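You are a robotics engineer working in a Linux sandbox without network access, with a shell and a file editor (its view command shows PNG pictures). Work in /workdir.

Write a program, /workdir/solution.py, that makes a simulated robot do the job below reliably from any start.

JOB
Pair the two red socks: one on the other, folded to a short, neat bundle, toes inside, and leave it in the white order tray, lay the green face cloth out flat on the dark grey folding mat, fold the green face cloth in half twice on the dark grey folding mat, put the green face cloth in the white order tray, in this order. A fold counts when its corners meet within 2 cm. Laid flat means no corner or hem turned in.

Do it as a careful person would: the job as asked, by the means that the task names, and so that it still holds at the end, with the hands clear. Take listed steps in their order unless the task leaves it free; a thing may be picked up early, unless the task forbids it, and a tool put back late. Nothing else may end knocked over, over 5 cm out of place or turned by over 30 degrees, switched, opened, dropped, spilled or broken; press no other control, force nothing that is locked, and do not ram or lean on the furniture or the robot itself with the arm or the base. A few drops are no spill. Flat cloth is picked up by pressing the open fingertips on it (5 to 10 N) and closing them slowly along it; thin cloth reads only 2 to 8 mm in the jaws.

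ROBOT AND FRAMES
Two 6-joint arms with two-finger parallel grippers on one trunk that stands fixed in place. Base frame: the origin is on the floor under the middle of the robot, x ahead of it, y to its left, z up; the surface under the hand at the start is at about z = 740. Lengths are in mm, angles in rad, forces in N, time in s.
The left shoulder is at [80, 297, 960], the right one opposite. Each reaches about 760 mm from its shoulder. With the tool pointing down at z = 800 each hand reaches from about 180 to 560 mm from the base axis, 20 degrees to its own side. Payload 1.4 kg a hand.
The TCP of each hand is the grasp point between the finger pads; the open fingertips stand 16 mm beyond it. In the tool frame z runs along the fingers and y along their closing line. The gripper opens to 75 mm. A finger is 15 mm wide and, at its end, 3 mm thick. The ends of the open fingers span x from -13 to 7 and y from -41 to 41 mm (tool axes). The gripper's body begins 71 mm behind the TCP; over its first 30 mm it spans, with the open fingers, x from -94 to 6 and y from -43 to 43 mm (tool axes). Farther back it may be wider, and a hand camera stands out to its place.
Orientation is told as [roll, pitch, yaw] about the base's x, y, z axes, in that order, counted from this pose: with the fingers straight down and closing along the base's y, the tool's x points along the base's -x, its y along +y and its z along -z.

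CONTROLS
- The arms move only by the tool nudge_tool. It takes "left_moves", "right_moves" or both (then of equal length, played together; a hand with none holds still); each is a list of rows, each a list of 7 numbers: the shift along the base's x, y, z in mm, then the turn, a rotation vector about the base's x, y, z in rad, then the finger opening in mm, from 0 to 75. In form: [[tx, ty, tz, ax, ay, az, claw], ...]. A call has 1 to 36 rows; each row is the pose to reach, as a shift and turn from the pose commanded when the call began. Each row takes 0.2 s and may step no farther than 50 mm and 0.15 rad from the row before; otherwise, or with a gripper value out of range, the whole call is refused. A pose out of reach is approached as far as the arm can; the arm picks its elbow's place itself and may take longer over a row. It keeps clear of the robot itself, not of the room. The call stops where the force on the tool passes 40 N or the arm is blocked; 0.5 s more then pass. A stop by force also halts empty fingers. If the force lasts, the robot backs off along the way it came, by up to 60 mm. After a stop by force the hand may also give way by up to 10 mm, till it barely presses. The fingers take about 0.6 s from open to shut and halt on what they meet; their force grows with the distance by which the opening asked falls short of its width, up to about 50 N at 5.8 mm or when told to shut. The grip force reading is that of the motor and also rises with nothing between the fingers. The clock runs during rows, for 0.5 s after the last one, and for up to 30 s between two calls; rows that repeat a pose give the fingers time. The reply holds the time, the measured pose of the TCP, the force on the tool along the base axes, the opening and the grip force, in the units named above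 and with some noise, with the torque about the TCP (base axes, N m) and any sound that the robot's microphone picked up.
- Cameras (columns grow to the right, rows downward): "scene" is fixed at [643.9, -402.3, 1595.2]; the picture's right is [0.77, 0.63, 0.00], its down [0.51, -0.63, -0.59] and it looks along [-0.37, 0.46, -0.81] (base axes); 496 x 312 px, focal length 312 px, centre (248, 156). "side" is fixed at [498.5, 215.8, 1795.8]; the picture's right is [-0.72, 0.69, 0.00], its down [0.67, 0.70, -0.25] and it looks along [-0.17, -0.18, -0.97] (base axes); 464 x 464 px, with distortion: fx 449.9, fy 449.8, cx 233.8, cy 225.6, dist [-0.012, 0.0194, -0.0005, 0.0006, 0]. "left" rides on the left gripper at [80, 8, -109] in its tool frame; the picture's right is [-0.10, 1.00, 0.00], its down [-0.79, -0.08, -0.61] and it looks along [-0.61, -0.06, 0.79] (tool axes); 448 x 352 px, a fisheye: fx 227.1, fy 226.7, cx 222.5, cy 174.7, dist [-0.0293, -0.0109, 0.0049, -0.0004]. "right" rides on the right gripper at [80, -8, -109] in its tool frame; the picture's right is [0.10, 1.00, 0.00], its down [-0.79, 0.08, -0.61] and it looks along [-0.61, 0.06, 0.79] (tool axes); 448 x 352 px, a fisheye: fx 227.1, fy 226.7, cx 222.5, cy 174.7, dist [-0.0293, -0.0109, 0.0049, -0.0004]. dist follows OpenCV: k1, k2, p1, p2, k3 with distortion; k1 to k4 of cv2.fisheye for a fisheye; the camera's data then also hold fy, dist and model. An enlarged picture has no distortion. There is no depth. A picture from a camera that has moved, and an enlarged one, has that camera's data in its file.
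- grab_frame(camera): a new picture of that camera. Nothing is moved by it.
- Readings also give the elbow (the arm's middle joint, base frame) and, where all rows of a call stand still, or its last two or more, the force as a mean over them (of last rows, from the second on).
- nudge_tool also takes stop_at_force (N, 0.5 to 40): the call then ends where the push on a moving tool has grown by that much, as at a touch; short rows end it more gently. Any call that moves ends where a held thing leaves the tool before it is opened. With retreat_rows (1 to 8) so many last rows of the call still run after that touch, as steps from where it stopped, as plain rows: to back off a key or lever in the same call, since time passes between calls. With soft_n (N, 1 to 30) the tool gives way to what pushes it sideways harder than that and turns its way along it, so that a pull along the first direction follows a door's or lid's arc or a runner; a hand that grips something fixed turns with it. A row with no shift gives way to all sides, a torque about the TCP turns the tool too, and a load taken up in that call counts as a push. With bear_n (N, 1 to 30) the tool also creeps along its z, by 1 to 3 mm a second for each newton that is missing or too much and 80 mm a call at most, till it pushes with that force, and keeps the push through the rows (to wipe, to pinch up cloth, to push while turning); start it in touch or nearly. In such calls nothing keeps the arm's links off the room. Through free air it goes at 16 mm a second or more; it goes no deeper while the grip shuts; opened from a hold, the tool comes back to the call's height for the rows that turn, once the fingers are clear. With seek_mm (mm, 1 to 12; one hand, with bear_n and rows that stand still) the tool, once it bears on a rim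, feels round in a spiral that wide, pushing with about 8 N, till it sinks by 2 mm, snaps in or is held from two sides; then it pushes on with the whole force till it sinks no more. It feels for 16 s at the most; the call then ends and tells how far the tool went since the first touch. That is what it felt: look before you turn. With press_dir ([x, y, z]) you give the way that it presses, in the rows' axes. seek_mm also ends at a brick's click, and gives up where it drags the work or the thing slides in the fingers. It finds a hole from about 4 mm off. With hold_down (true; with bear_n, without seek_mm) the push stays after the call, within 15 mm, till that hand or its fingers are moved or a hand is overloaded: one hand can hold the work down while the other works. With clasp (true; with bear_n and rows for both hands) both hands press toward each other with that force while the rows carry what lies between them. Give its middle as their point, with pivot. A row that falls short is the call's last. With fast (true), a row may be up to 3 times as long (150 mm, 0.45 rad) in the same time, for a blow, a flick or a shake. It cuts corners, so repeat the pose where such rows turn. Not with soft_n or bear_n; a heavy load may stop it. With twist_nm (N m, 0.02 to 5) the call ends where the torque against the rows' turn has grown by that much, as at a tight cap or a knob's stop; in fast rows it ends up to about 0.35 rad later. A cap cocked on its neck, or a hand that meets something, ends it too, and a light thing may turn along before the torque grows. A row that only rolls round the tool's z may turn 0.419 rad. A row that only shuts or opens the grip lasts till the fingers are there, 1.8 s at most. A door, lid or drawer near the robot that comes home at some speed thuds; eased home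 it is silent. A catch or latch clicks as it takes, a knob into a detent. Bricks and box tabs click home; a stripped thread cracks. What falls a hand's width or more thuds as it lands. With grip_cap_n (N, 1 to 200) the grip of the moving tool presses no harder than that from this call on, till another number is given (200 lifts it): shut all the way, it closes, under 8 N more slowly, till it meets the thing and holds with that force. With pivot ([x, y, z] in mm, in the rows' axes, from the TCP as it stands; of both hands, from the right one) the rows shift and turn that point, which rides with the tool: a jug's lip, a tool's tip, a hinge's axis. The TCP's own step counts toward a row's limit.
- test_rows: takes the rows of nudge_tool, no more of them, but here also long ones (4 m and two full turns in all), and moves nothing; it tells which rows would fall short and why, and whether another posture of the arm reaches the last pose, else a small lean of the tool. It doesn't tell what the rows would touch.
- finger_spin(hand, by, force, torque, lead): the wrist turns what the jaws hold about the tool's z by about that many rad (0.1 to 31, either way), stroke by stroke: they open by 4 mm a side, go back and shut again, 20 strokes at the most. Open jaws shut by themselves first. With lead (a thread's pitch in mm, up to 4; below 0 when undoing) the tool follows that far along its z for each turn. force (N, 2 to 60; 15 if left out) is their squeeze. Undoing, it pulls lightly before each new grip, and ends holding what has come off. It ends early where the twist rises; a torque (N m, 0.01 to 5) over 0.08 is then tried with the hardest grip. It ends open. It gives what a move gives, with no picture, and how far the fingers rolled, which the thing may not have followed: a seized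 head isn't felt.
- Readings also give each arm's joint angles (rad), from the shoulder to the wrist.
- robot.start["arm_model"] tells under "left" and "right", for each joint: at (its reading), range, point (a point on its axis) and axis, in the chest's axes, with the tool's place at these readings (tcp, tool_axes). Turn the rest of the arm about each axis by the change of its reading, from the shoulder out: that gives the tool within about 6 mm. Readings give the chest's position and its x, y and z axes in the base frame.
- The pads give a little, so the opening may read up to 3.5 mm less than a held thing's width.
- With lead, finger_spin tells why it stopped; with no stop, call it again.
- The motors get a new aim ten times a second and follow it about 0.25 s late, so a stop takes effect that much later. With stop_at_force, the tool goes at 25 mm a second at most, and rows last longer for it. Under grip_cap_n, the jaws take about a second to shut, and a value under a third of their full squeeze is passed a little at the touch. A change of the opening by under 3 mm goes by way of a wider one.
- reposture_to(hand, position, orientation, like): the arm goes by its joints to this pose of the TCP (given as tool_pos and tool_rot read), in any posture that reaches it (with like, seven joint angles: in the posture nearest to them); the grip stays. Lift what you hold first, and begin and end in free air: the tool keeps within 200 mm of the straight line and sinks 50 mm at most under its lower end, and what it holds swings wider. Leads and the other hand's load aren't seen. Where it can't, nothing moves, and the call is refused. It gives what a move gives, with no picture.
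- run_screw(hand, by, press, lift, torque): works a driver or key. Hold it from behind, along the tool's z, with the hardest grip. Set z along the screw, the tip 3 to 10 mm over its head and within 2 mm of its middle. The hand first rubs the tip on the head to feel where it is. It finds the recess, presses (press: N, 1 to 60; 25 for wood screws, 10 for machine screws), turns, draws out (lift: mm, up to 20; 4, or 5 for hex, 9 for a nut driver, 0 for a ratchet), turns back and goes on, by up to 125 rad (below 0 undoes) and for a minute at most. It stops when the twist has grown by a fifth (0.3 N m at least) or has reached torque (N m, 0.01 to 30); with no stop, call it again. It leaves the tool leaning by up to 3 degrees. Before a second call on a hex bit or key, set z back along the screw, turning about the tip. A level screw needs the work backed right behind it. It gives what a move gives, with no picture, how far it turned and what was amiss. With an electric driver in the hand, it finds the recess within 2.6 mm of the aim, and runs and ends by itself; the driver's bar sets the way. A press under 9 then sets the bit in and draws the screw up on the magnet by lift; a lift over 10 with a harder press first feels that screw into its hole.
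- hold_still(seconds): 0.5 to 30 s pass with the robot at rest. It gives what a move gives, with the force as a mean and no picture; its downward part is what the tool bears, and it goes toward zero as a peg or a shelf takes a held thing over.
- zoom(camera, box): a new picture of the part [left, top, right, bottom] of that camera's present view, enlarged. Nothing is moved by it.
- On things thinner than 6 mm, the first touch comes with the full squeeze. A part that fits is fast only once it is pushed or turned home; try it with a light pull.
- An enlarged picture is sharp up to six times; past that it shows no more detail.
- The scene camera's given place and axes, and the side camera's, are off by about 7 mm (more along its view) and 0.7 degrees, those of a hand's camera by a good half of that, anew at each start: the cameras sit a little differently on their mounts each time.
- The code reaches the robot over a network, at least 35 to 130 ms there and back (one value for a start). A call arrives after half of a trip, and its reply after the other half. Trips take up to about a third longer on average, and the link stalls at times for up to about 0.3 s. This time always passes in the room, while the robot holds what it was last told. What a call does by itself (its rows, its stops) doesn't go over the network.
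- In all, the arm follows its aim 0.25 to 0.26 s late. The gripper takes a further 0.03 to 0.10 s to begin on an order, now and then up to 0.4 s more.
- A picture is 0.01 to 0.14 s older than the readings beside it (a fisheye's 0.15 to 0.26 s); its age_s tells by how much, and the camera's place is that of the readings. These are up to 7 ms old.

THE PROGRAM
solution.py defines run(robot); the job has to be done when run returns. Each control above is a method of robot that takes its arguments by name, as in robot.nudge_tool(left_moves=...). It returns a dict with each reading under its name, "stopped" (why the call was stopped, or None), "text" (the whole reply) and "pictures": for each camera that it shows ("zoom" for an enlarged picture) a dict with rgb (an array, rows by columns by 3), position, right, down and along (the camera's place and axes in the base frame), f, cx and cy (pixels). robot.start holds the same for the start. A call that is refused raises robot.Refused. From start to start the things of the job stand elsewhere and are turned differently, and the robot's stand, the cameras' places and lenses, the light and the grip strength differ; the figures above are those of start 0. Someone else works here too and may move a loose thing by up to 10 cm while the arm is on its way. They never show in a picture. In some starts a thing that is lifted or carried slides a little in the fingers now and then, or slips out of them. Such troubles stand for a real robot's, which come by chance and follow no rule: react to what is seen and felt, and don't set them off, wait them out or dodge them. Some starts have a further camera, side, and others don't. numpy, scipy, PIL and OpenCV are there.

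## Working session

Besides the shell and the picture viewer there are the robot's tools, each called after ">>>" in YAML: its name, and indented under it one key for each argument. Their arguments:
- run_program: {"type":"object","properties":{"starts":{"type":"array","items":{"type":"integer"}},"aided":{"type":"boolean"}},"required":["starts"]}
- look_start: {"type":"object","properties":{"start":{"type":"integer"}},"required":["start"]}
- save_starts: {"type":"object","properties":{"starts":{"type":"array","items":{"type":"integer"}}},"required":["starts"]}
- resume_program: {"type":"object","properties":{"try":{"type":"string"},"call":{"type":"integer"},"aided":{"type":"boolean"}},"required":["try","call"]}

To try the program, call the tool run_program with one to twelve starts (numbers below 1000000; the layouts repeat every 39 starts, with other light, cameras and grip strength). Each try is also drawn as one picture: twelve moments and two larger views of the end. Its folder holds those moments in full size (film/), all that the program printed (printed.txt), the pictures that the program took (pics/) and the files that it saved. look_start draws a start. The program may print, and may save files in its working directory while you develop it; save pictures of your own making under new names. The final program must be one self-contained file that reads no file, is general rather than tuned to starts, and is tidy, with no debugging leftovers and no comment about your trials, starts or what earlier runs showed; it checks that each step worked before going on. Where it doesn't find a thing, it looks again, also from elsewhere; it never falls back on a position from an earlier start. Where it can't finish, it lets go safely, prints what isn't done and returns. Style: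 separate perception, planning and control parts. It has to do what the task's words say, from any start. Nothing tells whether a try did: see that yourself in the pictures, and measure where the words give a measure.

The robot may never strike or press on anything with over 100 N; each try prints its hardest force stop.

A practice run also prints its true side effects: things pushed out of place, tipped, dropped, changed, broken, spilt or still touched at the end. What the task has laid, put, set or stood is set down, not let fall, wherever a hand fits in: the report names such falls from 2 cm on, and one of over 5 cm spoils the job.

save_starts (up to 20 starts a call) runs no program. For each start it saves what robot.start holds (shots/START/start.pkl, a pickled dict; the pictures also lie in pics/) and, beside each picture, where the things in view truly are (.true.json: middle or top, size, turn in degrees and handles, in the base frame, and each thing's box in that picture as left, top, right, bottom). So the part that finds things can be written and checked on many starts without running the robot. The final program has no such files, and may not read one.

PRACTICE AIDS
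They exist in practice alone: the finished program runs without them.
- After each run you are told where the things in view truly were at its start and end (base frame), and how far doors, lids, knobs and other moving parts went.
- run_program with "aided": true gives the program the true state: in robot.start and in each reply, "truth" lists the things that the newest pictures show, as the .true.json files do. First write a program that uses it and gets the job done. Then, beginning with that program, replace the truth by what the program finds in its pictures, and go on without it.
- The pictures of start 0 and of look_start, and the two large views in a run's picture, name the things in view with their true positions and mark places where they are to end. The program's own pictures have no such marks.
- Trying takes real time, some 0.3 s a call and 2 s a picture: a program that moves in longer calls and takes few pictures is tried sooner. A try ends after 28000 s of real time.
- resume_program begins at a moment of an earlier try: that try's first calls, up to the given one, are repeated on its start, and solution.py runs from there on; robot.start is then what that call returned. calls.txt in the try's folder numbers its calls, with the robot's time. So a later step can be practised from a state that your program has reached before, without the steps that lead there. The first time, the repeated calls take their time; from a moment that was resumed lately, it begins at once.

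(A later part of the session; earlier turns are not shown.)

```bash
cd /workdir && cat src/p4_plan.py
```

```text
# ======================================================================================
# Planning: where the hands can go
# ======================================================================================

YAWS = np.radians(np.arange(-180, 180, 5.0))
LEANS = np.arange(-0.21, 0.71, 0.07)

LEVEL = np.zeros(3)
ANY_YAW = np.zeros(len(YAWS))

Grip = namedtuple("Grip", "p yaw lean tilt")                            # a pose of the fingertips
Wish = namedtuple("Wish", "p yaws tilt", defaults=(ANY_YAW, LEVEL))     # a point to touch, with a cost for each yaw
Plan = namedtuple("Plan", "cost first last")                            # each hand's Grip for taking and setting down
NO_PLAN = Plan(np.inf, None, None)


def cheapest(plans):
    return min(plans, key=lambda plan: plan.cost, default=NO_PLAN)


def tip_pose(grip):
    return Pose(np.asarray(grip.p, float), turn(grip.tilt) @ tool_axes(grip.yaw, grip.lean))


def tilted(way, angle):
    """The turn that tips the top of a hand toward the way."""
    return level(left_of(way)) * angle


def closing_along(way, weight):
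    """A cost for each yaw that favours a closing line along the way."""
    return weight * wrap(YAWS + np.pi / 2 - heading(way), np.pi) ** 2


class Space:
    """Finds poses that the arms reach, clear of the robot, of each other, of the bench and of the tray."""

    def __init__(self, chains):
        self.chains = chains
        self.tray = None

    def _off_robot(self, balls):
        """Distance from the beam that carries the arms and from the shoulders on it."""
        x, y, z = np.moveaxis(balls[..., :10, :], -1, 0)
        beam = length(np.maximum(np.stack([x - 168, np.abs(y) - 470, z - 935], -1), 0))
        shoulder = length(np.stack([x - 60, np.abs(y) - 300, z - 960], -1)) - 80
        return (np.minimum(beam, shoulder) - Kinematics.RADII[:10]).min(-1)

    def _off_bench(self, balls):
        balls, radii = balls[..., 1:9, :], Kinematics.RADII[1:9]
        floor = MAT_Z if self.tray is None else MAT_Z + TRAY_HEIGHT * (self.tray.margin(balls) > -radii - 10)
        return (balls[..., 2] - radii - floor).min(-1)

    def eased(self, hand, tool):
        """The pose itself or, where the arm cannot take it, one close by."""
        chain = self.chains[hand]
        inward = unit((chain.base - tool.p) * [1, 1, 0])
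        roll = chain.solve(tool)[2]
        tool = Pose(tool.p, tool.R @ turn(UP * (np.clip(roll, 0.1 - chain.most_roll, chain.most_roll - 0.1) - roll)))
        tilts = turn(np.multiply.outer(np.arange(0, 1.3, 0.02), np.cross(UP, inward))) @ tool.R
        points = tool.p + (tool.R - tilts) @ TIP
        for pull in range(0, 200, 5):
            _, slack, roll = chain.solve(Pose(points + pull * inward, tilts))
            fits = (slack > 0.06) & (np.abs(roll) < chain.most_roll - 0.02)
            if fits.any():
                tool = Pose(points[fits.argmax()] + pull * inward, tilts[fits.argmax()])
                break
        for _ in range(20):
            lack = -self._off_robot(chain.balls(tool))
            if lack < 1:
                break
            tool = Pose(tool.p + [lack, 0, 0], tool.R)
        return tool

    def costs(self, hand, wish):
        """The cost of meeting the wish, for each yaw and lean; infinite where it cannot be done."""
        chain, (point, R) = self.chains[hand], tip_pose(Grip(wish.p, *np.meshgrid(YAWS, LEANS, indexing="ij"), wish.tilt))
        tool = tool_at(Pose(point, R))
        slack = np.minimum(*(chain.solve(Pose(tool.p + lift * UP, R))[1] for lift in (-12, 25)))
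        slack = np.minimum(slack, chain.most_roll - 0.15 - np.abs(chain.solve(tool)[2]))
        balls = chain.balls(tool)
        room = np.minimum(self._off_robot(balls), self._off_bench(balls) - 14)
        if self.tray is not None:
            fingers = point + np.multiply.outer([-24, 24], R[..., 1])
            room = np.minimum(room, np.abs(self.tray.margin(fingers)).min(0) - 10)
            room = np.minimum(room, np.abs(self.tray.margin(point)) - 22)
        cost = (LEANS - 0.1) ** 2 + 0.3 * np.exp(-np.maximum(slack, 0) / 0.12) + 0.3 * np.exp(-np.maximum(room, 0) / 12)
        return np.where((slack > 0.09) & (room > 0), cost + wish.yaws[:, None], np.inf)

    def hold(self, wishes):
        """The best Grips that meet each hand's wish, and their cost."""
        options = {}
        for hand, wish in wishes.items():
            cost = self.costs(hand, wish)
            best = np.argsort(cost, axis=None)[:120 if len(wishes) > 1 else 1]
            yaws, leans = np.unravel_index(best, cost.shape)
            options[hand] = (cost[yaws, leans], Grip(wish.p, YAWS[yaws], LEANS[leans], wish.tilt))
        total = next(iter(options.values()))[0]
        if len(wishes) > 1:
            left, right = (self.chains[hand].balls(tool_at(tip_pose(options[hand][1]))) for hand in wishes)
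            apart = np.array([(length(one[:, None, None] - right) - Kinematics.RADII[:, None, None]
                               - Kinematics.RADII).min((0, 2)) for one in left])
            total = np.add.outer(*(cost for cost, _ in options.values()))
            total = np.where(apart > 0, total + 0.6 * np.exp(-np.maximum(apart, 0) / 15), np.inf)
        chosen = np.unravel_index(total.argmin(), total.shape)
        return {hand: grip._replace(yaw=grip.yaw[k], lean=grip.lean[k])
                for (hand, (_, grip)), k in zip(options.items(), chosen)}, total.min()

    def carry(self, picks, places, twist=0.0, stiffness=3.0):
        """A Plan for taking something as the picks wish and setting it down, turned by twist, as the places do."""
        wrung = stiffness * (YAWS - YAWS[:, None] - twist) ** 2
        first, cost = self.hold({hand: wish._replace(yaws=wish.yaws + (self.costs(hand, places[hand]).min(1) + wrung).min(1))
                                 for hand, wish in picks.items()})
        if np.isinf(cost):
            return NO_PLAN
        last, more = self.hold({hand: wish._replace(yaws=wish.yaws + stiffness * (YAWS - first[hand].yaw - twist) ** 2)
                                for hand, wish in places.items()})
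        return Plan(cost + more, first, last)


# ======================================================================================
# Planning: taking fabric by an edge
# ======================================================================================

Edge = namedtuple("Edge", "p out")      # a point on a fabric's edge, and the way that leads off the fabric there

# One finger stands depth inside the edge and the other margin outside it, the hand tipped outward by tilt.
# The edge is carried over an arch that is sag lower than the fabric allows, and let go at height, tipped by back.
# With all the layers in the jaws, these read at least thick.
Style = namedtuple("Style", "depth margin tilt sag height back thick", defaults=(THINNEST,))
LAYING = Style(24, 9, 0.08, 0, 755, 0.4)
FIRST_FOLD = Style(24, 9, 0.1, 12, 756, 0.3)
SECOND_FOLD = Style(22, 12, 0.15, 20, 762, 0.55)
PACKET = Style(26, 12, 0.2, 0, 760, 0.45, 4.5)
SOCK = Style(20, 9, 0.1, 0, 760, 0.3)
TOE_FOLD = Style(30, 12, 0.15, 8, 768, 0.3)
CUFF_FOLD = Style(32, 12, 0.15, 4, 780, 0.4)
BUNDLE = Style(40, 14, 0.17, 0, 764, 0.3, 4.2)

EdgePlan = namedtuple("EdgePlan", "cost first last style edges goals")


def dearer(plan, by):
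    return plan._replace(cost=plan.cost + by)


def plan_edges(space, style, edges, goals, twist=None, stiffness=3.0):
    """How each hand takes its edge and brings it to its goal, where it is tipped less if it must be."""
    if twist is None:
        twist = np.mean([wrap(heading(goals[hand].out) - heading(edges[hand].out), np.pi) for hand in edges])
    picks = {hand: Wish(at_height(p - style.depth * out, MAT_Z), closing_along(out, 2.0), tilted(out, style.tilt))
             for hand, (p, out) in edges.items()}
    best = NO_PLAN
    for less in (0, 0.5, 1):
        if best.cost > 2 * less:
            back = (1 - less) * style.back
            places = {hand: Wish(at_height(p - style.depth * out, style.height), closing_along(out, 0.5),
                                 tilted(out, back)) for hand, (p, out) in goals.items()}
            plan = EdgePlan(*space.carry(picks, places, twist, stiffness), style._replace(back=back), edges, goals)
            best = cheapest([best, dearer(plan, 2 * less)])
    return best


def plan_one_hand(space, style, edge, goal, twist=None):
    """The best way for either hand to bring the edge to the goal."""
    return cheapest(plan_edges(space, style, {hand: edge}, {hand: goal}, twist) for hand in HANDS)


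def arch(first, last, top, count=8):
    """Poses along a pointed arch from one grip to another."""
    poses = []
    for angle in np.linspace(0, np.pi, count + 1)[1:]:
        share = (1 - np.cos(angle)) / 2
        rise = top * (np.sin(angle) + 1 - abs(np.cos(angle))) / 2
        p, *attitude = (a + share * (b - a) for a, b in zip(first, last))
        poses.append(tip_pose(Grip(p + rise * UP, *attitude)))
    return poses


# ======================================================================================
# Planning: the socks
# ======================================================================================

def sock_ends(sock, angle=0.0):
    """The edges at the toe and at the cuff. The first may lie round the toe's curve and on along the sole."""
    ahead, round_toe = -sock.at(0)[1], min(angle, np.pi / 2)
    out = turned(ahead, round_toe * np.sign(left_of(ahead) @ sock.bulge))
    toe = sock.toe + (out - ahead * (1 + angle - round_toe)) * sock.width / 2
    return Edge(toe, out), Edge(sock.cuff, sock.at(sock.size)[1])


def plan_stack(space, socks):
    """Both hands take one sock at its ends and lay it on the other. Returns the plan and the lower sock."""
    best = (NO_PLAN, None)
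    for angle, (upper, lower), hands in product((0, 0.6, -0.6, 1.2, 2, 3), permutations(socks), permutations(HANDS)):
        twist = wrap(heading(lower.cuff - lower.toe) - heading(upper.cuff - upper.toe))
        edges, goals = ({hand: sock_ends(sock, angle)[hands.index(hand)] for hand in HANDS} for sock in (upper, lower))
        awkward = abs(angle) + abs(lower.heel[0] - 450) / 60 + max(0, space.tray.margin(lower.points).max() + 20) / 10
        if awkward < best[0].cost and abs(twist) < 1.6 and goals["left"].p[1] - goals["right"].p[1] > 100:
            plan = dearer(plan_edges(space, SOCK, edges, goals, twist), awkward)
            best = (plan, lower) if plan.cost < best[0].cost else best
    return best


def plan_toe_fold(space, pair):
    """The toes are laid just past the heels."""
    crease, onward = (pair.at(pair.size - share * SOCK_LENGTH)[0] for share in (0.68, 0.36))
    way = unit(onward - crease)
    return plan_one_hand(space, TOE_FOLD, sock_ends(pair)[0], Edge(crease + (length(pair.toe - crease) - 10) * way, way))


def plan_cuff_fold(space, pair):
    """The cuffs are laid over the toes, right up to the first fold."""
    way = unit(pair.toe - pair.at(0.45 * pair.size)[0])
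    return plan_one_hand(space, CUFF_FOLD, sock_ends(pair)[1], Edge(pair.toe + 8 * way, way))


def plan_spread(space, sight, sock, others, mat, chance):
    """One hand takes a sock by an end, or else by any edge, and lays it out across a free part of the mat."""
    toe, cuff = sock_ends(sock)
    way = direction(chance.uniform(-np.pi, np.pi))
    plans = []
    for edge, side, doubt in ((toe, -1, 0.2), (cuff, 1, 0), (Edge(sight.rim(way), way), 1, 3)):
        doubt += chance.normal(0, 0.3)
        for x in range(-120, 121, 60):
            lane = np.linspace(mat.centre + [x, 130 * side], mat.centre + [x, -150 * side], 8)
            crowded = max(0, 100 - cKDTree(others).query(lane)[0].min()) if len(others) else 0
            goal = Edge(lane[0], unit(lane[0] - lane[-1]))
            plan = plan_one_hand(space, SOCK, edge, goal, wrap(heading(goal.out) - heading(edge.out)))
            plans.append(dearer(plan, doubt + crowded / 10 + abs(lane[0, 0] - 430) / 300))
    return cheapest(plans)


def plan_bundle(space, bundle, cuffward):
    """A hand takes all layers of the bundle at the cuffs' ends and lays it as far back in the tray as it reaches."""
    tray, best = space.tray, NO_PLAN
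    for back, angle in product(range(95, -61, -15), (0, 0.6, -0.6)):
        out, awkward = turned(-cuffward, angle), (95 - back) / 30 + 3 * abs(angle)
        edge = Edge(bundle.rim(out), out)
        for way in (-tray.axes[0], -tray.axes[1], tray.axes[1]):
            if awkward < best.cost:
                goal = Edge(tray.centre + back * tray.axes[0] + length(edge.p - bundle.centre) * way, way)
                plan = plan_edges(space, BUNDLE, {"left": edge}, {"left": goal}, wrap(heading(way) - heading(out)))
                best = cheapest([best, dearer(plan, awkward + 0.2 * (1 - way @ out))])
    return best


# ======================================================================================
# Planning: the face cloth
# ======================================================================================

def cloth_place(mat, tray):
    """The square on the mat, within reach and clear of the tray, where the cloth is to lie."""
    def badness(square):
        rim = np.concatenate([np.linspace(a, b, 12) for a, b in zip(square.corners, np.roll(square.corners, 1, 0))])
        return (3 * max(0, 14 - mat.margin(rim).min()) + 2 * max(0, 32 + tray.margin(rim).max())
                + 0.3 * abs(square.x - 420) + 0.2 * abs(square.y - mat.y))

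    return min((Rect(*(mat.centre + shift), mat.yaw, CLOTH_SIDE, CLOTH_SIDE)
                for shift in product(range(-60, 61, 4), range(-100, 21, 4))), key=badness)


def plan_drag(space, heap, place, chance):
    """One hand takes the heap by a corner and draws it across the middle of its place."""
    plans = []
    for corner, hand in product(find_corners(heap.outline), HANDS):
        way = unit(place.centre - heap.centre + 30 * corner.inward)
        plan = space.carry({hand: Wish(at_height(corner.p + 18 * corner.inward, MAT_Z))},
                           {hand: Wish(at_height(place.centre + 95 * way, MAT_Z + 10))}, stiffness=0.1)
        lead = (corner.p - heap.centre) @ (place.centre - heap.centre) / 28000
        plans.append(dearer(plan, chance.normal(0, 0.1) - 0.3 * corner.score - lead))
    return cheapest(plans)


def hem_at(corner, out):
    """The point close to a corner on that one of its two hems which faces most the given way."""
    normal, along = max(permutations([turned(-corner.inward, sign * np.pi / 4) for sign in (-1, 1)]),
                        key=lambda hems: hems[0] @ out)
    return Edge(corner.p - 16 * along, normal)


def plan_lift(space, heap, place, chance):
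    """Two grips, best at neighbouring corners, by which the cloth is hung up and laid on its place."""
    pairs = []
    for left, right in permutations(find_corners(heap.outline), 2):
        line = left.p - right.p
        span, aside = length(line) / CLOTH_SIDE, (heap.outline - left.p) @ left_of(unit(line))
        if 0.5 < span < 1.08 and line[1] > 60:
            cost = min(aside.max(), -aside.min()) / 60 - left.score - right.score - 0.7 * span
            cost += 0.2 * (np.pi / 2 - heading(line)) ** 2 + max(0, 130 - line[1]) / 60 + chance.normal(0, 0.07)
            pairs.append((cost, left, right, -left_of(unit(line)) * np.sign(aside.max() + aside.min())))
    goals = {hand: Edge(place.centre + [-CLOTH_SIDE / 2, 123 * SIDE[hand]] @ place.axes, -place.axes[0]) for hand in HANDS}
    best = NO_PLAN
    for cost, left, right, out in sorted(pairs, key=lambda pair: pair[0])[:8]:
        if cost < best.cost:
            plan = plan_edges(space, LAYING, {"left": hem_at(left, out), "right": hem_at(right, out)}, goals,
                              np.pi / 2 - heading(left.p - right.p), 0.4)
            best = cheapest([best, plan._replace(cost=cost + 0.3 * plan.cost)])
    return best


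def plan_second_fold(space, corners):
    """One hand takes the middle of a short side of the folded cloth and lays it on the other."""
    right, left = (corners[0] + corners[1]) / 2, (corners[2] + corners[3]) / 2
    return cheapest(plan_one_hand(space, SECOND_FOLD, Edge(a, unit(a - b)), Edge(b, unit(b - a)))
                    for a, b in permutations((left, right)))


def plan_first_fold(space, corners):
    """Both hands lay the far hem on the near one.

    It lands a little to one side, since the inner layers creep the other way in the second fold.
    """
    near_right, far_right, far_left, near_left = corners
    second = plan_second_fold(space, [near_right, (near_right + far_right) / 2, (near_left + far_left) / 2, near_left])
    aside = 8 * next(iter(second.edges.values())).out if np.isfinite(second.cost) else 0
    across, out = unit(far_left + near_left - far_right - near_right), unit(far_left + far_right - near_left - near_right)
    edges = {"left": Edge(far_left - 16 * across, out), "right": Edge(far_right + 16 * across, out)}
    goals = {"left": Edge(near_left - 16 * across - aside, -out), "right": Edge(near_right + 16 * across - aside, -out)}
    return plan_edges(space, FIRST_FOLD, edges, goals)


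def plan_packet(space, corners):
    """A hand takes the folded cloth by its open hems and lays it in the near end of the tray."""
    tray, (near_right, far_right, far_left, near_left) = space.tray, corners
    edge = Edge((near_left + near_right) / 2, unit(near_left + near_right - far_left - far_right))
    goal = Edge(tray.centre + [20 - tray.long / 2, 0] @ tray.axes, -tray.axes[0])
    return plan_one_hand(space, PACKET, edge, goal)
```

```bash
cd /workdir && cat src/p5_control.py
```

```text
# ======================================================================================
# Control
# ======================================================================================

STIFFNESS = np.array([70.0, 70.0, 70.0, 30.0, 30.0, 10.0]) * 1000      # of the joints, N mm / rad

Way = namedtuple("Way", "p R gap", defaults=(None, None, None))


def between(a, b, share):
    return Pose(a.p + share * (b.p - a.p), turn(share * turn_vector(b.R @ a.R.T)) @ a.R)


def rows_needed(a, b, step, twist):
    return max(length(b.p - a.p) / step, length(turn_vector(b.R @ a.R.T)) / twist, 0.1)


class Arm:
    """One arm: its readings, its commanded pose, and both as true poses of the fingertips."""

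    def __init__(self, hand, start):
        self.hand = hand
        self.chain = Kinematics(start["arm_model"][hand], np.array(start["chest position"]))
        self.calibration = None
        self.update(start)
        self.command, self.gap, self.sunk = self.read, 75.0, np.zeros(6)

    def update(self, reply):
        rotation = Rotation.from_euler("xyz", reply[self.hand + "_tool_rot"]).as_matrix()
        self.read = Pose(np.array(reply[self.hand + "_tool_pos"]), rotation @ tool_axes(0))
        self.jacobian = self.chain.jacobian(self.read)
        self.opening = reply[self.hand + "_finger_gap"]

    def _true_tip(self, tool):
        if self.calibration:
            tool = self.calibration.true_tool(self.hand, tool, self.chain.jacobian(tool))
        return Pose(tool.p + tool.R @ TIP, tool.R)

    @property
    def tip(self):
        """Where the fingertips are."""
        return self._true_tip(self.read)

    @property
    def aim(self):
        """Where the fingertips are told to be."""
        return self._true_tip(self.command)

    def command_for(self, tip):
        command = tool = tool_at(tip)
        for _ in range(2 if self.calibration else 0):
            shift, twist = self.calibration.tool_error(self.hand, self.chain.jacobian(command))
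            command = Pose(tool.p - shift, twist.T @ tool.R)
        return command

    def give(self, force):
        """The shift and turn by which the command must lead the tool to push straight down so hard."""
        push = -force * UP
        return self.jacobian @ (self.jacobian.T @ np.r_[push, np.cross(self.read.R @ TIP, push)] / STIFFNESS)


class Body:
    """Moves the hands and takes pictures, all in the calibrated frame."""

    def __init__(self, robot):
        self.robot = robot
        self.arms = {hand: Arm(hand, robot.start) for hand in HANDS}
        self.space = Space({hand: arm.chain for hand, arm in self.arms.items()})
        self.plain = {name: View(picture) for name, picture in robot.start["pictures"].items()}
        self.fixed = sorted(self.plain.keys() - HANDS, key=lambda name: self.plain[name].axes[2, 2])   # steepest first
        self.calibration = None

    def use(self, calibration):
        self.calibration = calibration
        for arm in self.arms.values():
            arm.calibration = calibration

    def _play(self, rows, **options):
        """Plays rows of (commanded pose, opening) for each hand."""
        for first in range(0, len(next(iter(rows.values()))), 36):
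            moves = {}
            for hand in rows:
                start = self.arms[hand].command
                moves[hand + "_moves"] = [np.r_[pose.p - start.p, turn_vector(pose.R @ start.R.T), gap].tolist()
                                          for pose, gap in rows[hand][first:first + 36]]
            try:
                reply = self.robot.nudge_tool(**moves, **options)
            except self.robot.Refused as refusal:
                raise Setback(refusal) from None
            problem = reply["stopped"] or next((key for key in reply if "out of reach" in key), None)
            for hand, arm in self.arms.items():
                arm.update(reply)
                if hand in rows:
                    arm.command, arm.gap = rows[hand][first:first + 36][-1]
                    if problem:
                        arm.command, arm.sunk = arm.read, np.zeros(6)
            if problem:
                raise Setback(problem)

    def move(self, ways, speed=220.0, rest=0):
        """Leads each hand through its list of Ways, in step with the other; what a Way omits is kept."""
        rows = {hand: [(self.arms[hand].command, self.arms[hand].gap)] for hand in ways}
        aims = {hand: self.arms[hand].aim for hand in ways}
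        legs = list(zip(*ways.values()))
        for leg, leg_speed in zip(legs, np.broadcast_to(speed, len(legs))):
            spans = {}
            for hand, way in zip(ways, leg):
                aims[hand] = Pose(aims[hand].p if way.p is None else np.asarray(way.p, float),
                                  aims[hand].R if way.R is None else way.R)
                start, gap = rows[hand][-1]
                goal = self.space.eased(hand, self.arms[hand].command_for(aims[hand]))
                spans[hand] = (start, goal, gap, gap if way.gap is None else way.gap)
            count = int(np.ceil(max(max(rows_needed(a, b, 0.2 * leg_speed, 0.13), abs(to - gap) / leg_speed * 5)
                                    for a, b, gap, to in spans.values())))
            for share in np.arange(1, count + 1) / count:
                poses = {hand: self.space.eased(hand, between(a, b, share)) for hand, (a, b, _, _) in spans.items()}
                pieces = int(np.ceil(max(rows_needed(rows[hand][-1][0], poses[hand], 49, 0.147) for hand in ways)))
                for hand, (_, _, gap, to) in spans.items():
                    last = rows[hand][-1][0]
                    rows[hand] += [(between(last, poses[hand], (k + 1) / pieces), gap + share * (to - gap))
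                                   for k in range(pieces)]
        self._play({hand: r[1:] + r[-1:] * rest for hand, r in rows.items()})

    def shift(self, shifts, gap=None, **options):
        self.move({hand: [Way(self.arms[hand].aim.p + shift, None, gap)] for hand, shift in shifts.items()}, **options)

    def close_in(self, targets, speed=100.0):
        """Goes on by what the fingertips still lack of the targets, which makes up for the soft joints."""
        self.shift({hand: target - self.arms[hand].tip.p for hand, target in targets.items()}, speed=speed)

    def press(self, force, hands, gap=None, rows=2, slides=None, **options):
        """Sets the downward push of the soft arms and leads the fingers to the gap."""
        plan = {}
        for hand in hands:
            arm = self.arms[hand]
            give = arm.give(force) - arm.sunk
            arm.sunk = arm.sunk + give
            plan[arm] = (give + np.r_[slides[hand] if slides else (0, 0), 0, 0, 0, 0], arm.gap if gap is None else gap)
            rows = max(rows, int(np.ceil(length(give[:3]) / 20)))
        self._play({arm.hand: [(Pose(arm.command.p + give[:3] * k / rows + UP * ((rows - k) % 2) * 1.5,
                                     turn(give[3:] * k / rows) @ arm.command.R), arm.gap + (to - arm.gap) * k / rows)
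                               for k in range(1, rows + 1)] for arm, (give, to) in plan.items()}, **options)

    def wait(self, seconds):
        reply = self.robot.hold_still(seconds=seconds)
        for arm in self.arms.values():
            arm.update(reply)

    def _in_turn(self, ways, points, far_first):
        """Moves hands that work close to each other one after the other."""
        if len(ways) == 1 or points["left"][1] - points["right"][1] > 200:
            self.move(ways, rest=2)
            return
        for hand in sorted(ways, key=lambda hand: points[hand][0], reverse=far_first):
            self.move({hand: ways[hand]}, rest=2)

    def hover(self, grips, gap, height=75.0):
        """Brings the open hands over their grips."""
        ways = {}
        for hand, grip in grips.items():
            p, tip = self.arms[hand].aim.p, tip_pose(grip)
            ways[hand] = [Way(at_height(p, max(p[2], 850))), Way(at_height(tip.p, 860), tip.R, gap),
                          Way(tip.p + height * UP, tip.R)]
        self._in_turn(ways, {hand: grip.p for hand, grip in grips.items()}, True)

    def touch(self, grips, force=6.0):
        """Presses the open fingertips on the fabric."""
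        ends = {hand: grip.p + UP * (1 + self.arms[hand].gap / 2 * abs(tip_pose(grip).R[2, 1]))
                for hand, grip in grips.items()}
        self.move({hand: [Way(end + 21 * UP, tip_pose(grips[hand]).R)] for hand, end in ends.items()}, rest=1)
        self.close_in(ends)
        self.press(force, grips)

    def pinch(self, hands, slides=None, force=6.0):
        """Closes the pressed fingertips slowly along the fabric, then firms the grip and eases the push."""
        self.press(force, hands, 0, 7, slides, grip_cap_n=200)
        self.press(0, hands, grip_cap_n=45)

    def holds(self, hand, thick=THINNEST):
        return self.arms[hand].gap == 0 and self.arms[hand].opening > thick

    def check_hold(self, hands):
        if not all(map(self.holds, hands)):
            raise Setback("the fabric is not in the fingers")

    def park(self, hands=HANDS):
        """Swings the empty hands up and aside, out of the cameras' way; hands that block each other step apart."""
        for _ in range(5):
            places = {hand: self.arms[hand].aim.p for hand in hands}
            with suppress(Setback):
                self._in_turn({hand: [Way(at_height(p, max(p[2], 850))), Way([260, 500 * SIDE[hand], 940], tool_axes(0.0), 40)]
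                               for hand, p in places.items()}, places, False)
                return
            for hand in hands:
                with suppress(Setback):
                    self.shift({hand: np.array([-15, 45 * SIDE[hand], 30])})

    def let_go(self):
        """Sets down on the mat whatever the hands hold, and parks them."""
        holding = [hand for hand in HANDS if self.holds(hand)]
        if len(holding) < len(HANDS):
            empty = [hand for hand in HANDS if hand not in holding]
            with suppress(Setback):
                self.shift(dict.fromkeys(empty, 2 * UP), gap=40)
            self.park(empty)
        for _ in range(3 if holding else 0):
            with suppress(Setback):
                self.move({hand: self._way_down(hand) for hand in holding}, speed=150, rest=1)
                break
        if holding:
            with suppress(Setback):
                self.shift(dict.fromkeys(holding, 2 * UP), gap=45, speed=100)
            self.park(holding)

    def _way_down(self, hand):
        """The way to the nearest point well on the mat and off the tray; what hangs from the hand trails."""
        mat, p = self.calibration.mat, self.arms[hand].tip.p
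        spots = Grid(mat.centre - 130, mat.centre + 130, 10.0).xy.reshape(-1, 2)
        spots = spots[self.space.tray.margin(spots) < -60]
        spot = spots[length(spots - p[:2] + [0.4 * (p[2] - MAT_Z), 0]).argmin()]
        over = max(p[2], 930) if self.space.tray.margin(p) > -20 else p[2]
        return [Way(at_height(p, over)), Way(at_height((p[:2] + spot) / 2, over)), Way(at_height(spot, min(p[2], MAT_Z + 20)))]

    def _true(self, camera, view):
        if not self.calibration:
            return view
        arm = self.arms.get(camera)
        return self.calibration.true_view(camera, view, *((arm.read, arm.jacobian) if arm else ()))

    def raw_picture(self, camera):
        return View(self.robot.grab_frame(camera=camera)["pictures"][camera])

    def picture(self, camera):
        return self._true(camera, self.raw_picture(camera))

    def raw_close_up(self, camera, points):
        """An enlarged picture of a fixed camera that holds the points."""
        pixels = self._true(camera, self.plain[camera]).pixels(points)
        size = np.array(self.plain[camera].rgb.shape[1::-1])
        low, high = np.clip(pixels.min(0), 0, size - 20), np.clip(pixels.max(0), 20, size)
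        box = np.r_[low, np.maximum(high, low + 20)].round().astype(int).tolist()
        return View(self.robot.zoom(camera=camera, box=box)["pictures"]["zoom"])

    def close_up(self, camera, points):
        return self._true(camera, self.raw_close_up(camera, points))
```

```bash
cd /workdir && cat src/p6_job.py
```

```text
# ======================================================================================
# Control: manoeuvres with fabric
# ======================================================================================

HANGING = 1060.0        # height of the fingertips at which the cloth or a sock hangs free


class Handling:
    """Carries out plans. Each manoeuvre begins and ends with parked hands, or raises a Setback."""

    def __init__(self, body, eyes):
        self.body, self.eyes = body, eyes

    def _take(self, sight, grips, gap, slides=None):
        """Pinches the fabric; returns how far from their planned points on it the fingers touched."""
        self.body.hover(grips, gap)
        grips = self.eyes.recheck(sight, grips)
        self.body.touch(grips)
        misses = {hand: (self.body.arms[hand].tip.p - grip.p)[:2] for hand, grip in grips.items()}
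        self.body.pinch(grips, slides)
        return misses

    def _take_edges(self, sight, plan):
        """The inner finger stays on the fabric while the outer one scoops the edge up against it.

        The edges are lifted a little, and put back unless all their layers have come along.
        """
        body, span = self.body, plan.style.depth + plan.style.margin
        outs = {hand: unit(tip_pose(grip).R[:2, 1]) for hand, grip in plan.first.items()}
        outs = {hand: out * np.sign(out @ plan.edges[hand].out) for hand, out in outs.items()}
        grips = {hand: grip._replace(p=grip.p + level(outs[hand]) * span / 2) for hand, grip in plan.first.items()}
        misses = self._take(sight, grips, span, {hand: -out * (span / 2 + 8) for hand, out in outs.items()})
        taken = {hand: body.arms[hand].tip.p for hand in outs}
        body.move({hand: [Way(taken[hand] - 6 * level(out) + 28 * UP)] for hand, out in outs.items()}, speed=100, rest=1)
        if not all(body.holds(hand, plan.style.thick) for hand in outs):
            self._leave_edges(plan._replace(goals=plan.edges),
                              {hand: taken[hand] + 8 * level(out) + 12 * UP for hand, out in outs.items()})
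            raise Setback("the fabric is not in the fingers")
        return misses

    def _leave_edges(self, plan, targets):
        """Sets the edges down, opens with the lower finger still and draws the fingers out along themselves."""
        body, ways = self.body, {}
        body.close_in(targets)
        for hand in targets:
            aim, out = body.arms[hand].aim, level(plan.goals[hand].out)
            p = aim.p + 3 * UP - 15 * aim.R[:, 1] * np.sign(aim.R[:, 1] @ out) * min(1, 2 * plan.style.back)
            ways[hand] = [Way(p, gap=30), Way(p + 10 * out - 15 * aim.R[:, 2]), Way(p + 10 * out - 50 * aim.R[:, 2])]
        body.move(ways, speed=[80, 150, 150])
        body.park(list(targets))

    def fold(self, sight, plan):
        """Leads the edges over an arch to their goals; where the fingers took them a little off, so they are left."""
        targets, arches = {}, {}
        for hand, miss in self._take_edges(sight, plan).items():
            out, onward = plan.edges[hand].out, plan.goals[hand].out
            first, last = plan.first[hand], plan.last[hand]
            targets[hand] = last.p + level((miss @ out) * onward - (miss @ left_of(out)) * left_of(onward))
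            first = first._replace(p=first.p + level(miss))
            top = length(targets[hand] - first.p) / 2 - plan.style.sag
            arches[hand] = [Way(*pose) for pose in arch(first, last._replace(p=targets[hand] + 8 * UP), top)[1:]]
        self.body.move(arches, speed=[120] + [150] * 4 + [120] * 2, rest=1)
        self._leave_edges(plan, targets)

    def drag(self, sight, plan):
        """Draws the fabric along by one point; out of the tray it is lifted clear."""
        (hand, first), (last,) = *plan.first.items(), plan.last.values()
        body, way = self.body, unit(last.p - first.p)
        self._take(sight, plan.first, 40)
        body.shift({hand: 25 * UP}, speed=100, rest=1)
        body.check_hold([hand])
        ways = [Way(first.p + 30 * way + 50 * UP), Way(last.p - 30 * way + 35 * UP, tip_pose(last).R)]
        if body.space.tray.margin(sight.points).max() > 0:
            ways = [Way(at_height(first.p, HANGING)), Way(at_height(last.p - 150 * way, HANGING), tip_pose(last).R)]
        body.move({hand: ways + [Way(last.p), Way(gap=40), Way(last.p + 12 * way + 45 * UP)]}, speed=[200, 200, 120, 200, 200])
        body.park([hand])

    def stack(self, sight, plan, bulge):
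        """Lays a sock on the other. Its heel hangs down, so it touches first and trails toward the bulge."""
        body, hang = self.body, ((sight.points - np.mean([grip.p[:2] for grip in plan.first.values()], 0)) @ bulge).max()
        misses = self._take_edges(sight, plan)
        targets = {hand: plan.last[hand].p + level(misses[hand]) for hand in HANDS}
        body.move({hand: [Way(plan.first[hand].p + level(bulge) * 0.4 * hang + UP * (hang + 25))]
                   + [Way(targets[hand] + level(bulge) * aside * hang + UP * (up * hang + 6), tip_pose(plan.last[hand]).R)
                      for aside, up in ((0.9, 1.05), (0.8, 0.65), (0.3, 0.2), (0, 0))] for hand in HANDS},
                  speed=[150, 150, 100, 100, 100], rest=1)
        self._leave_edges(plan, targets)

    def lay_out(self, sight, plan):
        """Hangs the cloth up by two corners, pulls the hem between them straight and lays it down toward the robot."""
        body = self.body
        self._take_edges(sight, plan)
        middle, ahead = (plan.last["left"].p + plan.last["right"].p) / 2, -level(plan.goals["left"].out)

        def half_span():
            return length(body.arms["left"].tip.p - body.arms["right"].tip.p) / 2

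        def point(hand, forward, z):
            return at_height(middle + forward * ahead + SIDE[hand] * half * np.cross(UP, ahead), z)

        half = min(half_span(), 120) - 6
        raised = {hand: tip_pose(grip._replace(tilt=tilted(-ahead[:2], 0.6))).R for hand, grip in plan.last.items()}
        body.move({hand: [Way(plan.first[hand].p + 60 * UP), Way(point(hand, 250, HANGING), raised[hand])] for hand in HANDS})
        while half < 200:
            half += 12
            body.move({hand: [Way(point(hand, 250, HANGING))] for hand in HANDS}, speed=80, rest=1)
            if half - half_span() > 9:
                half = half_span() + 3
                break
        body.check_hold(HANDS)
        body.move({hand: [Way(point(hand, 380, HANGING - 20))] for hand in HANDS}, speed=150, rest=3)
        targets = {hand: point(hand, 0, plan.style.height) for hand in HANDS}
        body.move({hand: [Way(point(hand, 70, 775), tip_pose(plan.last[hand]).R), Way(targets[hand] + 4 * UP)] for hand in HANDS},
                  speed=[170, 100], rest=1)
        self._leave_edges(plan, targets)

    def _hang_up(self, sight, plan, hang):
        """Lifts a thing by one edge till it hangs, and brings it over the place where its far end is to lie."""
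        (hand, first), (last,) = *plan.first.items(), plan.last.values()
        inward, ahead = -level(plan.edges[hand].out), -level(plan.goals[hand].out)
        over = MAT_Z + TRAY_HEIGHT + hang + 35
        self._take_edges(sight, plan)
        self.body.move({hand: [Way(first.p + hang * (0.4 * inward + 0.8 * UP)),
                               Way(at_height(first.p + 0.75 * hang * inward, over)),
                               Way(at_height(last.p + hang * ahead, over), tip_pose(last).R)]}, speed=130, rest=1)

    def _lay_down(self, plan, hang, shift=LEVEL):
        """Lowers a hanging thing on its far end and lays it down from there."""
        (hand, last), = plan.last.items()
        target, ahead = last.p + shift, -level(plan.goals[hand].out)
        ways = [Way(at_height(target + hang * ahead, self.body.arms[hand].aim.p[2]))]
        ways += [Way(target + hang * (on * ahead + up * UP) + 8 * UP) for on, up in ((1, 0.9), (0.25, 0.17), (0, 0))]
        self.body.move({hand: ways}, speed=110, rest=1)
        self._leave_edges(plan, {hand: target})

    def spread(self, sight, plan):
        """Hangs a sock up and lays it down at full length."""
        self._hang_up(sight, plan, SOCK_LENGTH - 40)
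        self._lay_down(plan, SOCK_LENGTH - 40)

    def stow(self, sight, plan):
        """Carries a folded thing, hanging by one side, to the tray, which may have been moved meanwhile."""
        (hand, first), = plan.first.items()
        hang = ((first.p[:2] - sight.points) @ plan.edges[hand].out).max()
        self._hang_up(sight, plan, hang)
        self._lay_down(plan, hang, self.eyes.tray_shift())


# ======================================================================================
# The job
# ======================================================================================

class Job:
    """Each step looks at the bench, says whether its work is done and, if not, makes one move toward it."""

    def __init__(self, robot):
        self.body = Body(robot)
        self.space = self.body.space
        self.eyes = Eyes(self.body)
        self.handling = Handling(self.body, self.eyes)
        self.chance = np.random.default_rng(0)
        self.sock_folds = None      # once the socks are paired, the number of folds made in them
        self.cuffward = None        # and the way from their toes to their cuffs
        self.folds = None           # once the cloth has lain flat, the number of folds made in it

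    @property
    def mat(self):
        return self.body.calibration.mat

    def prepare(self):
        self.body.park()
        self.eyes.calibrate()
        return True

    def keep_at(self, step, moves, failure):
        for _ in range(moves):
            try:
                if step():
                    return
            except Setback:
                self.body.let_go()
        raise Unfinished(failure)

    def in_tray(self, sight):
        return np.percentile(self.space.tray.margin(sight.points), 1) > -4

    def socks_still_stowed(self):
        return all(map(self.in_tray, self.eyes.find(red_mask, "the socks", MAT_Z + 13)))

    def sock_step(self):
        self.eyes.tray()
        sights = self.eyes.find(red_mask, "the socks", MAT_Z + 6 + 3.5 * (self.sock_folds or 0))
        if len(sights) == 1 and self.sock_folds is not None:
            sight = sights[0]
            if self.sock_folds == 2 and is_bundle(sight):
                if self.in_tray(sight):
                    return True
                return self.carry_out(self.handling.stow, sight, plan_bundle(self.space, sight, self.cuffward))
            pair = read_sock(sight, self.cuffward)
            if is_pair(sight, pair):
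                toes_out = pair.size > 0.87 * SOCK_LENGTH
                plan = (plan_toe_fold if toes_out else plan_cuff_fold)(self.space, pair)
                if np.isfinite(plan.cost):
                    self.sock_folds = 1 if toes_out else 2
                    self.cuffward = unit((pair.cuff if toes_out else pair.at(0.45 * pair.size)[0]) - pair.toe)
                    return self.handling.fold(sight, plan)
        self.sock_folds = 0 if len(sights) == 1 and self.sock_folds is not None else None
        self.cuffward = None
        socks = [read_sock(sight) for sight in sights]
        if len(socks) == 2 and all(map(is_flat_sock, sights, socks)):
            plan, lower = plan_stack(self.space, socks)
            if np.isfinite(plan.cost):
                self.sock_folds, self.cuffward = 0, unit(lower.cuff - lower.toe)
                return self.handling.stack(sights[socks[0] is lower], plan, lower.bulge)
        return self.sort_socks(sights, socks)

    def sort_socks(self, sights, socks):
        """Lays out anew the sock that lies worst."""
        def neatness(k):
            lie = (socks[k].cuff[1] - socks[k].toe[1]) / 600
            return is_flat_sock(sights[k], socks[k]) + lie + self.chance.normal(0, 0.1)

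        k = min(range(len(socks)), key=neatness)
        others = np.concatenate([sight.points[::20] for sight in sights if len(sights) == 1 or sight is not sights[k]])
        plan = plan_spread(self.space, sights[k], socks[k], others, self.mat, self.chance)
        return self.carry_out(self.handling.spread, sights[k], plan)

    def cloth_step(self):
        self.eyes.tray()
        sight = self.eyes.find(green_mask, "the face cloth", MAT_Z + 2 + 2.5 * (self.folds or 0))[0]
        corners, place = four_corners(sight.outline), cloth_place(self.mat, self.space.tray)
        on_mat = self.mat.margin(corners).min() > -5
        if is_folded(sight, corners, 0) and on_mat:
            self.folds = 0
            plan = plan_first_fold(self.space, corners)
            if np.isfinite(plan.cost):
                return self.handling.fold(sight, plan)
        elif self.folds in (0, 1) and is_folded(sight, corners, 1):
            self.folds = 1
            plan = plan_second_fold(self.space, corners)
            if np.isfinite(plan.cost):
                return self.handling.fold(sight, plan)
        elif self.folds in (1, 2) and is_folded(sight, corners, 2):
            self.folds = 2
            return self.in_tray(sight) or self.carry_out(self.handling.stow, sight, plan_packet(self.space, corners))
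        self.folds = None
        if length(sight.centre - place.centre) < 170 and (sight.area > 0.3 * CLOTH_SIDE ** 2 or self.chance.random() < 0.5):
            plan = plan_lift(self.space, sight, place, self.chance)
            if np.isfinite(plan.cost):
                return self.handling.lay_out(sight, plan)
        return self.carry_out(self.handling.drag, sight, plan_drag(self.space, sight, place, self.chance))

    @staticmethod
    def carry_out(manoeuvre, sight, plan):
        if np.isinf(plan.cost):
            raise Setback("there is no way to reach it")
        manoeuvre(sight, plan)


def run(robot):
    job = Job(robot)
    try:
        job.keep_at(job.prepare, 3, "nothing is done: the robot could not take its bearings")
        job.keep_at(job.sock_step, 20, "the socks are not paired and in the tray, and the face cloth is not done")
        job.eyes.mat()
        job.keep_at(job.cloth_step, 30, "the face cloth is not folded and in the tray")
        job.keep_at(job.socks_still_stowed, 2, "the socks have not stayed in the tray")
    except Unfinished as reason:
        job.body.let_go()
        print("Not done:", reason)
    else:
        print("Done: the socks and the face cloth are folded and in the tray.")
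```

```bash
cd /workdir && cat dev/sol_job.py dev/trace_job.py dev/build.sh dev/ed.py && ls runs | tail -30
```

```text
import sys; sys.path.insert(0,'/workdir/dev')
from trace_job import *
def run(robot):
    n=Spy(robot).number
    T=Trace(robot,side=n%2==0); T.prepare()
    if T.step(T.job.sock_step,8):
        m=T.job.mat; T.job.eyes.mat()
        if m is not T.job.mat: T.story.append('MATMOVED')
        T.step(T.job.cloth_step,12)
    T.end()
"""runs the real Job with logging and pictures"""
import os,pickle,time,traceback
import work as W
from work import *
from hook import Spy,saveimg
def D(P): return f'{P.cost:.1f}'+('' if P.first is None else ''.join(f' {h[0]}{P.first[h].p[:2]}y{np.degrees(P.first[h].yaw):.0f}l{np.degrees(P.first[h].lean):.0f}>{P.last[h].p[:2]}y{np.degrees(P.last[h].yaw):.0f}' for h in P.first))
class Trace:
    def __init__(s,robot,side=True,cached=True,resume=False):
        spy=s.spy=Spy(robot)
        if resume: spy.start=pickle.load(open(f'/workdir/shots/{spy.number}/start.pkl','rb'))
        job=s.job=Job(spy); b=s.b=spy.body=job.body; s.k=0; s.cached=cached; s.story=[]; s.last=None; s.views=[]
        if not side: b.fixed=['scene']
        if resume:
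            b.use(pickle.load(open(f'/workdir/dev/cal_{spy.number}.pkl','rb'))[0]); b.wait(0.5)
            for a in b.arms.values(): a.command=a.read; a.gap=a.opening if a.opening>20 else 0
        find=job.eyes.find
        def traced_find(colour,name,z):
            if time.time()-spy.t0>s.limit: raise Unfinished('time')
            S=find(colour,name,z); s.flush(); s.k+=1; t=''
            if colour is red_mask:
                for x in S:
                    r=Rect.around(x.outline); t+=f'[a{x.area/1000:.1f} {r.long:.0f}x{r.wide:.0f}'
                    try: t+=f' s{read_sock(x).size:.0f}]'
                    except Exception as e: t+=' ERR]'
            else:
                q=four_corners(S[0].outline); t=' '.join(f'{v:.0f}' for v in length(q-np.roll(q,-1,0)))+f' t{cKDTree(S[0].outline).query(q)[0].max():.0f} d{(S[0].shade()<-.08).sum()} m{job.mat.margin(q).min():.0f} y{np.degrees(wrap(heading(q[1]-q[0]),np.pi/2)):.0f}'
            spy.log(f'== LOOK {s.k} call {spy.n}',t,'at',S[0].centre,'tray',job.space.tray.centre)
            g=S[0].grid; lo,hi=g.low,g.xy[-1,-1]
            v=b.close_up('side',box_points(lo,hi,15)) if 'side' in b.plain else b.close_up('scene',box_points(lo,hi,15))
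            g2=Grid(lo,hi,max(hi-lo)/400); s.last=[g2,np.ascontiguousarray(g2.warp(v,z)[...,::-1]),t,'end']
            if colour is green_mask or True: pickle.dump([(x.grid.low,x.top,np.packbits(x.mask),x.z) for x in S],open(f'look{s.k:02d}.pkl','wb'))
            return S
        job.eyes.find=traced_find
        for name in('fold','drag','spread','stack','stow','lay_out'): s.wrap(name)
        drift0=W.drift
        def traced_drift(view,sight,point,*a,**k):
            r=drift0(view,sight,point,*a,**k); spy.log('drift',r[0],f'{r[1]:.3f}'); return r
        W.drift=traced_drift
        ts=job.eyes.tray_shift
        def traced_ts():
            d=ts(); spy.log('tray_shift',d)
            if s.snaps:
                p=b.arms['left'].tip.p; v=b.close_up('scene',np.array([p+[x,y,z] for x in(-90,90) for y in(-90,90) for z in(-140,10)])); saveimg(f's{s.k:02d}x_hang',v.rgb)
            return d
        job.eyes.tray_shift=traced_ts; s.snaps=True; s.limit=2400
        ci=b.close_in
        def traced_ci(targets,*a,**k):
            before={h:b.arms[h].tip.p-t for h,t in targets.items()}; ci(targets,*a,**k)
            spy.log('close_in',*[f'{h[0]} {before[h]} > {b.arms[h].tip.p-t}' for h,t in targets.items()])
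        b.close_in=traced_ci
        let=b.let_go
        def traced_let():
            import sys; e=sys.exc_info()[1]; spy.log('SETBACK',e); s.story.append('!'+str(e)[:14].replace('the fabric is ','')+str(e)[14:24]); let()
        b.let_go=traced_let
    def wrap(s,name):
        f=getattr(s.job.handling,name)
        def g(sight,plan,*a):
            tag=name if name!='fold' else {W.TOE_FOLD.height:'toe',W.CUFF_FOLD.height:'cuff',W.FIRST_FOLD.height:'f1',W.SECOND_FOLD.height:'f2'}.get(plan.style.height,'fold')
            s.spy.log('== DO',tag,D(plan)); s.story.append(tag)
            if s.last:
                gr,im=s.last[:2]; s.last[3]=tag; I=lambda p:tuple(int(v) for v in gr.cells(p).round())
                for h in plan.first: cv2.circle(im,I(plan.first[h].p),4,(0,255,255),-1); cv2.circle(im,I(plan.last[h].p),4,(255,255,0),1)
            return f(sight,plan,*a)
        setattr(s.job.handling,name,g)
    def flush(s):
        if s.last:
            g,im,t,tag=s.last; cv2.putText(im,t,(3,im.shape[0]-6),0,.55,(255,255,255),1); cv2.imwrite(f's{s.k:02d}_{tag}.png',im); s.last=None
    def prepare(s):
        f=f'/workdir/dev/cal_{s.spy.number}.pkl'
        if s.cached and os.path.exists(f): s.b.use(pickle.load(open(f,'rb'))[0]); s.b.park()
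        else:
            s.job.prepare(); pickle.dump((s.b.calibration,None),open(f,'wb'))
    def step(s,step,moves):
        try: s.job.keep_at(step,moves,'gave up'); s.story.append('OK'); ok=True
        except Unfinished as e: s.story.append(f'FAIL({e})'); ok=False
        except Exception: s.spy.log(traceback.format_exc()); s.story.append('CRASH'); ok=False
        s.flush(); return ok
    def end(s):
        s.spy.save(); t=f'{s.spy.clock:.0f}s '+' '.join(s.story); s.spy.log('STORY',t); print(t)
#!/bin/bash
cd /workdir; cat src/p*.py > dev/work.py
def sub(f,a,b,n=1):
    s=open(f).read(); assert s.count(a)>=1,(f,a); open(f,'w').write(s.replace(a,b) if n==0 else s.replace(a,b,n))
def between(f,a,b,new):
    s=open(f).read(); i=s.index(a); j=s.index(b,i) if b else len(s); open(f,'w').write(s[:i]+new+s[j:])
H,K,S,L,Y,P,C,J=('/workdir/src/'+n+'.py' for n in 'p0_head p1_calib p2_socks p3_cloth p3_eyes p4_plan p5_control p6_job'.split())
018_start6
018_start7
018_start8
019_start11
020_start2
020_start8
021_start0
021_start1
021_start10
021_start11
021_start12
021_start2
021_start4
021_start5
021_start6
021_start7
021_start8
021_start9
022_start117
022_start118
022_start119
022_start120
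022_start121
022_start124
022_start128
022_start129
022_start137
022_start138
022_start141
022_start155
```

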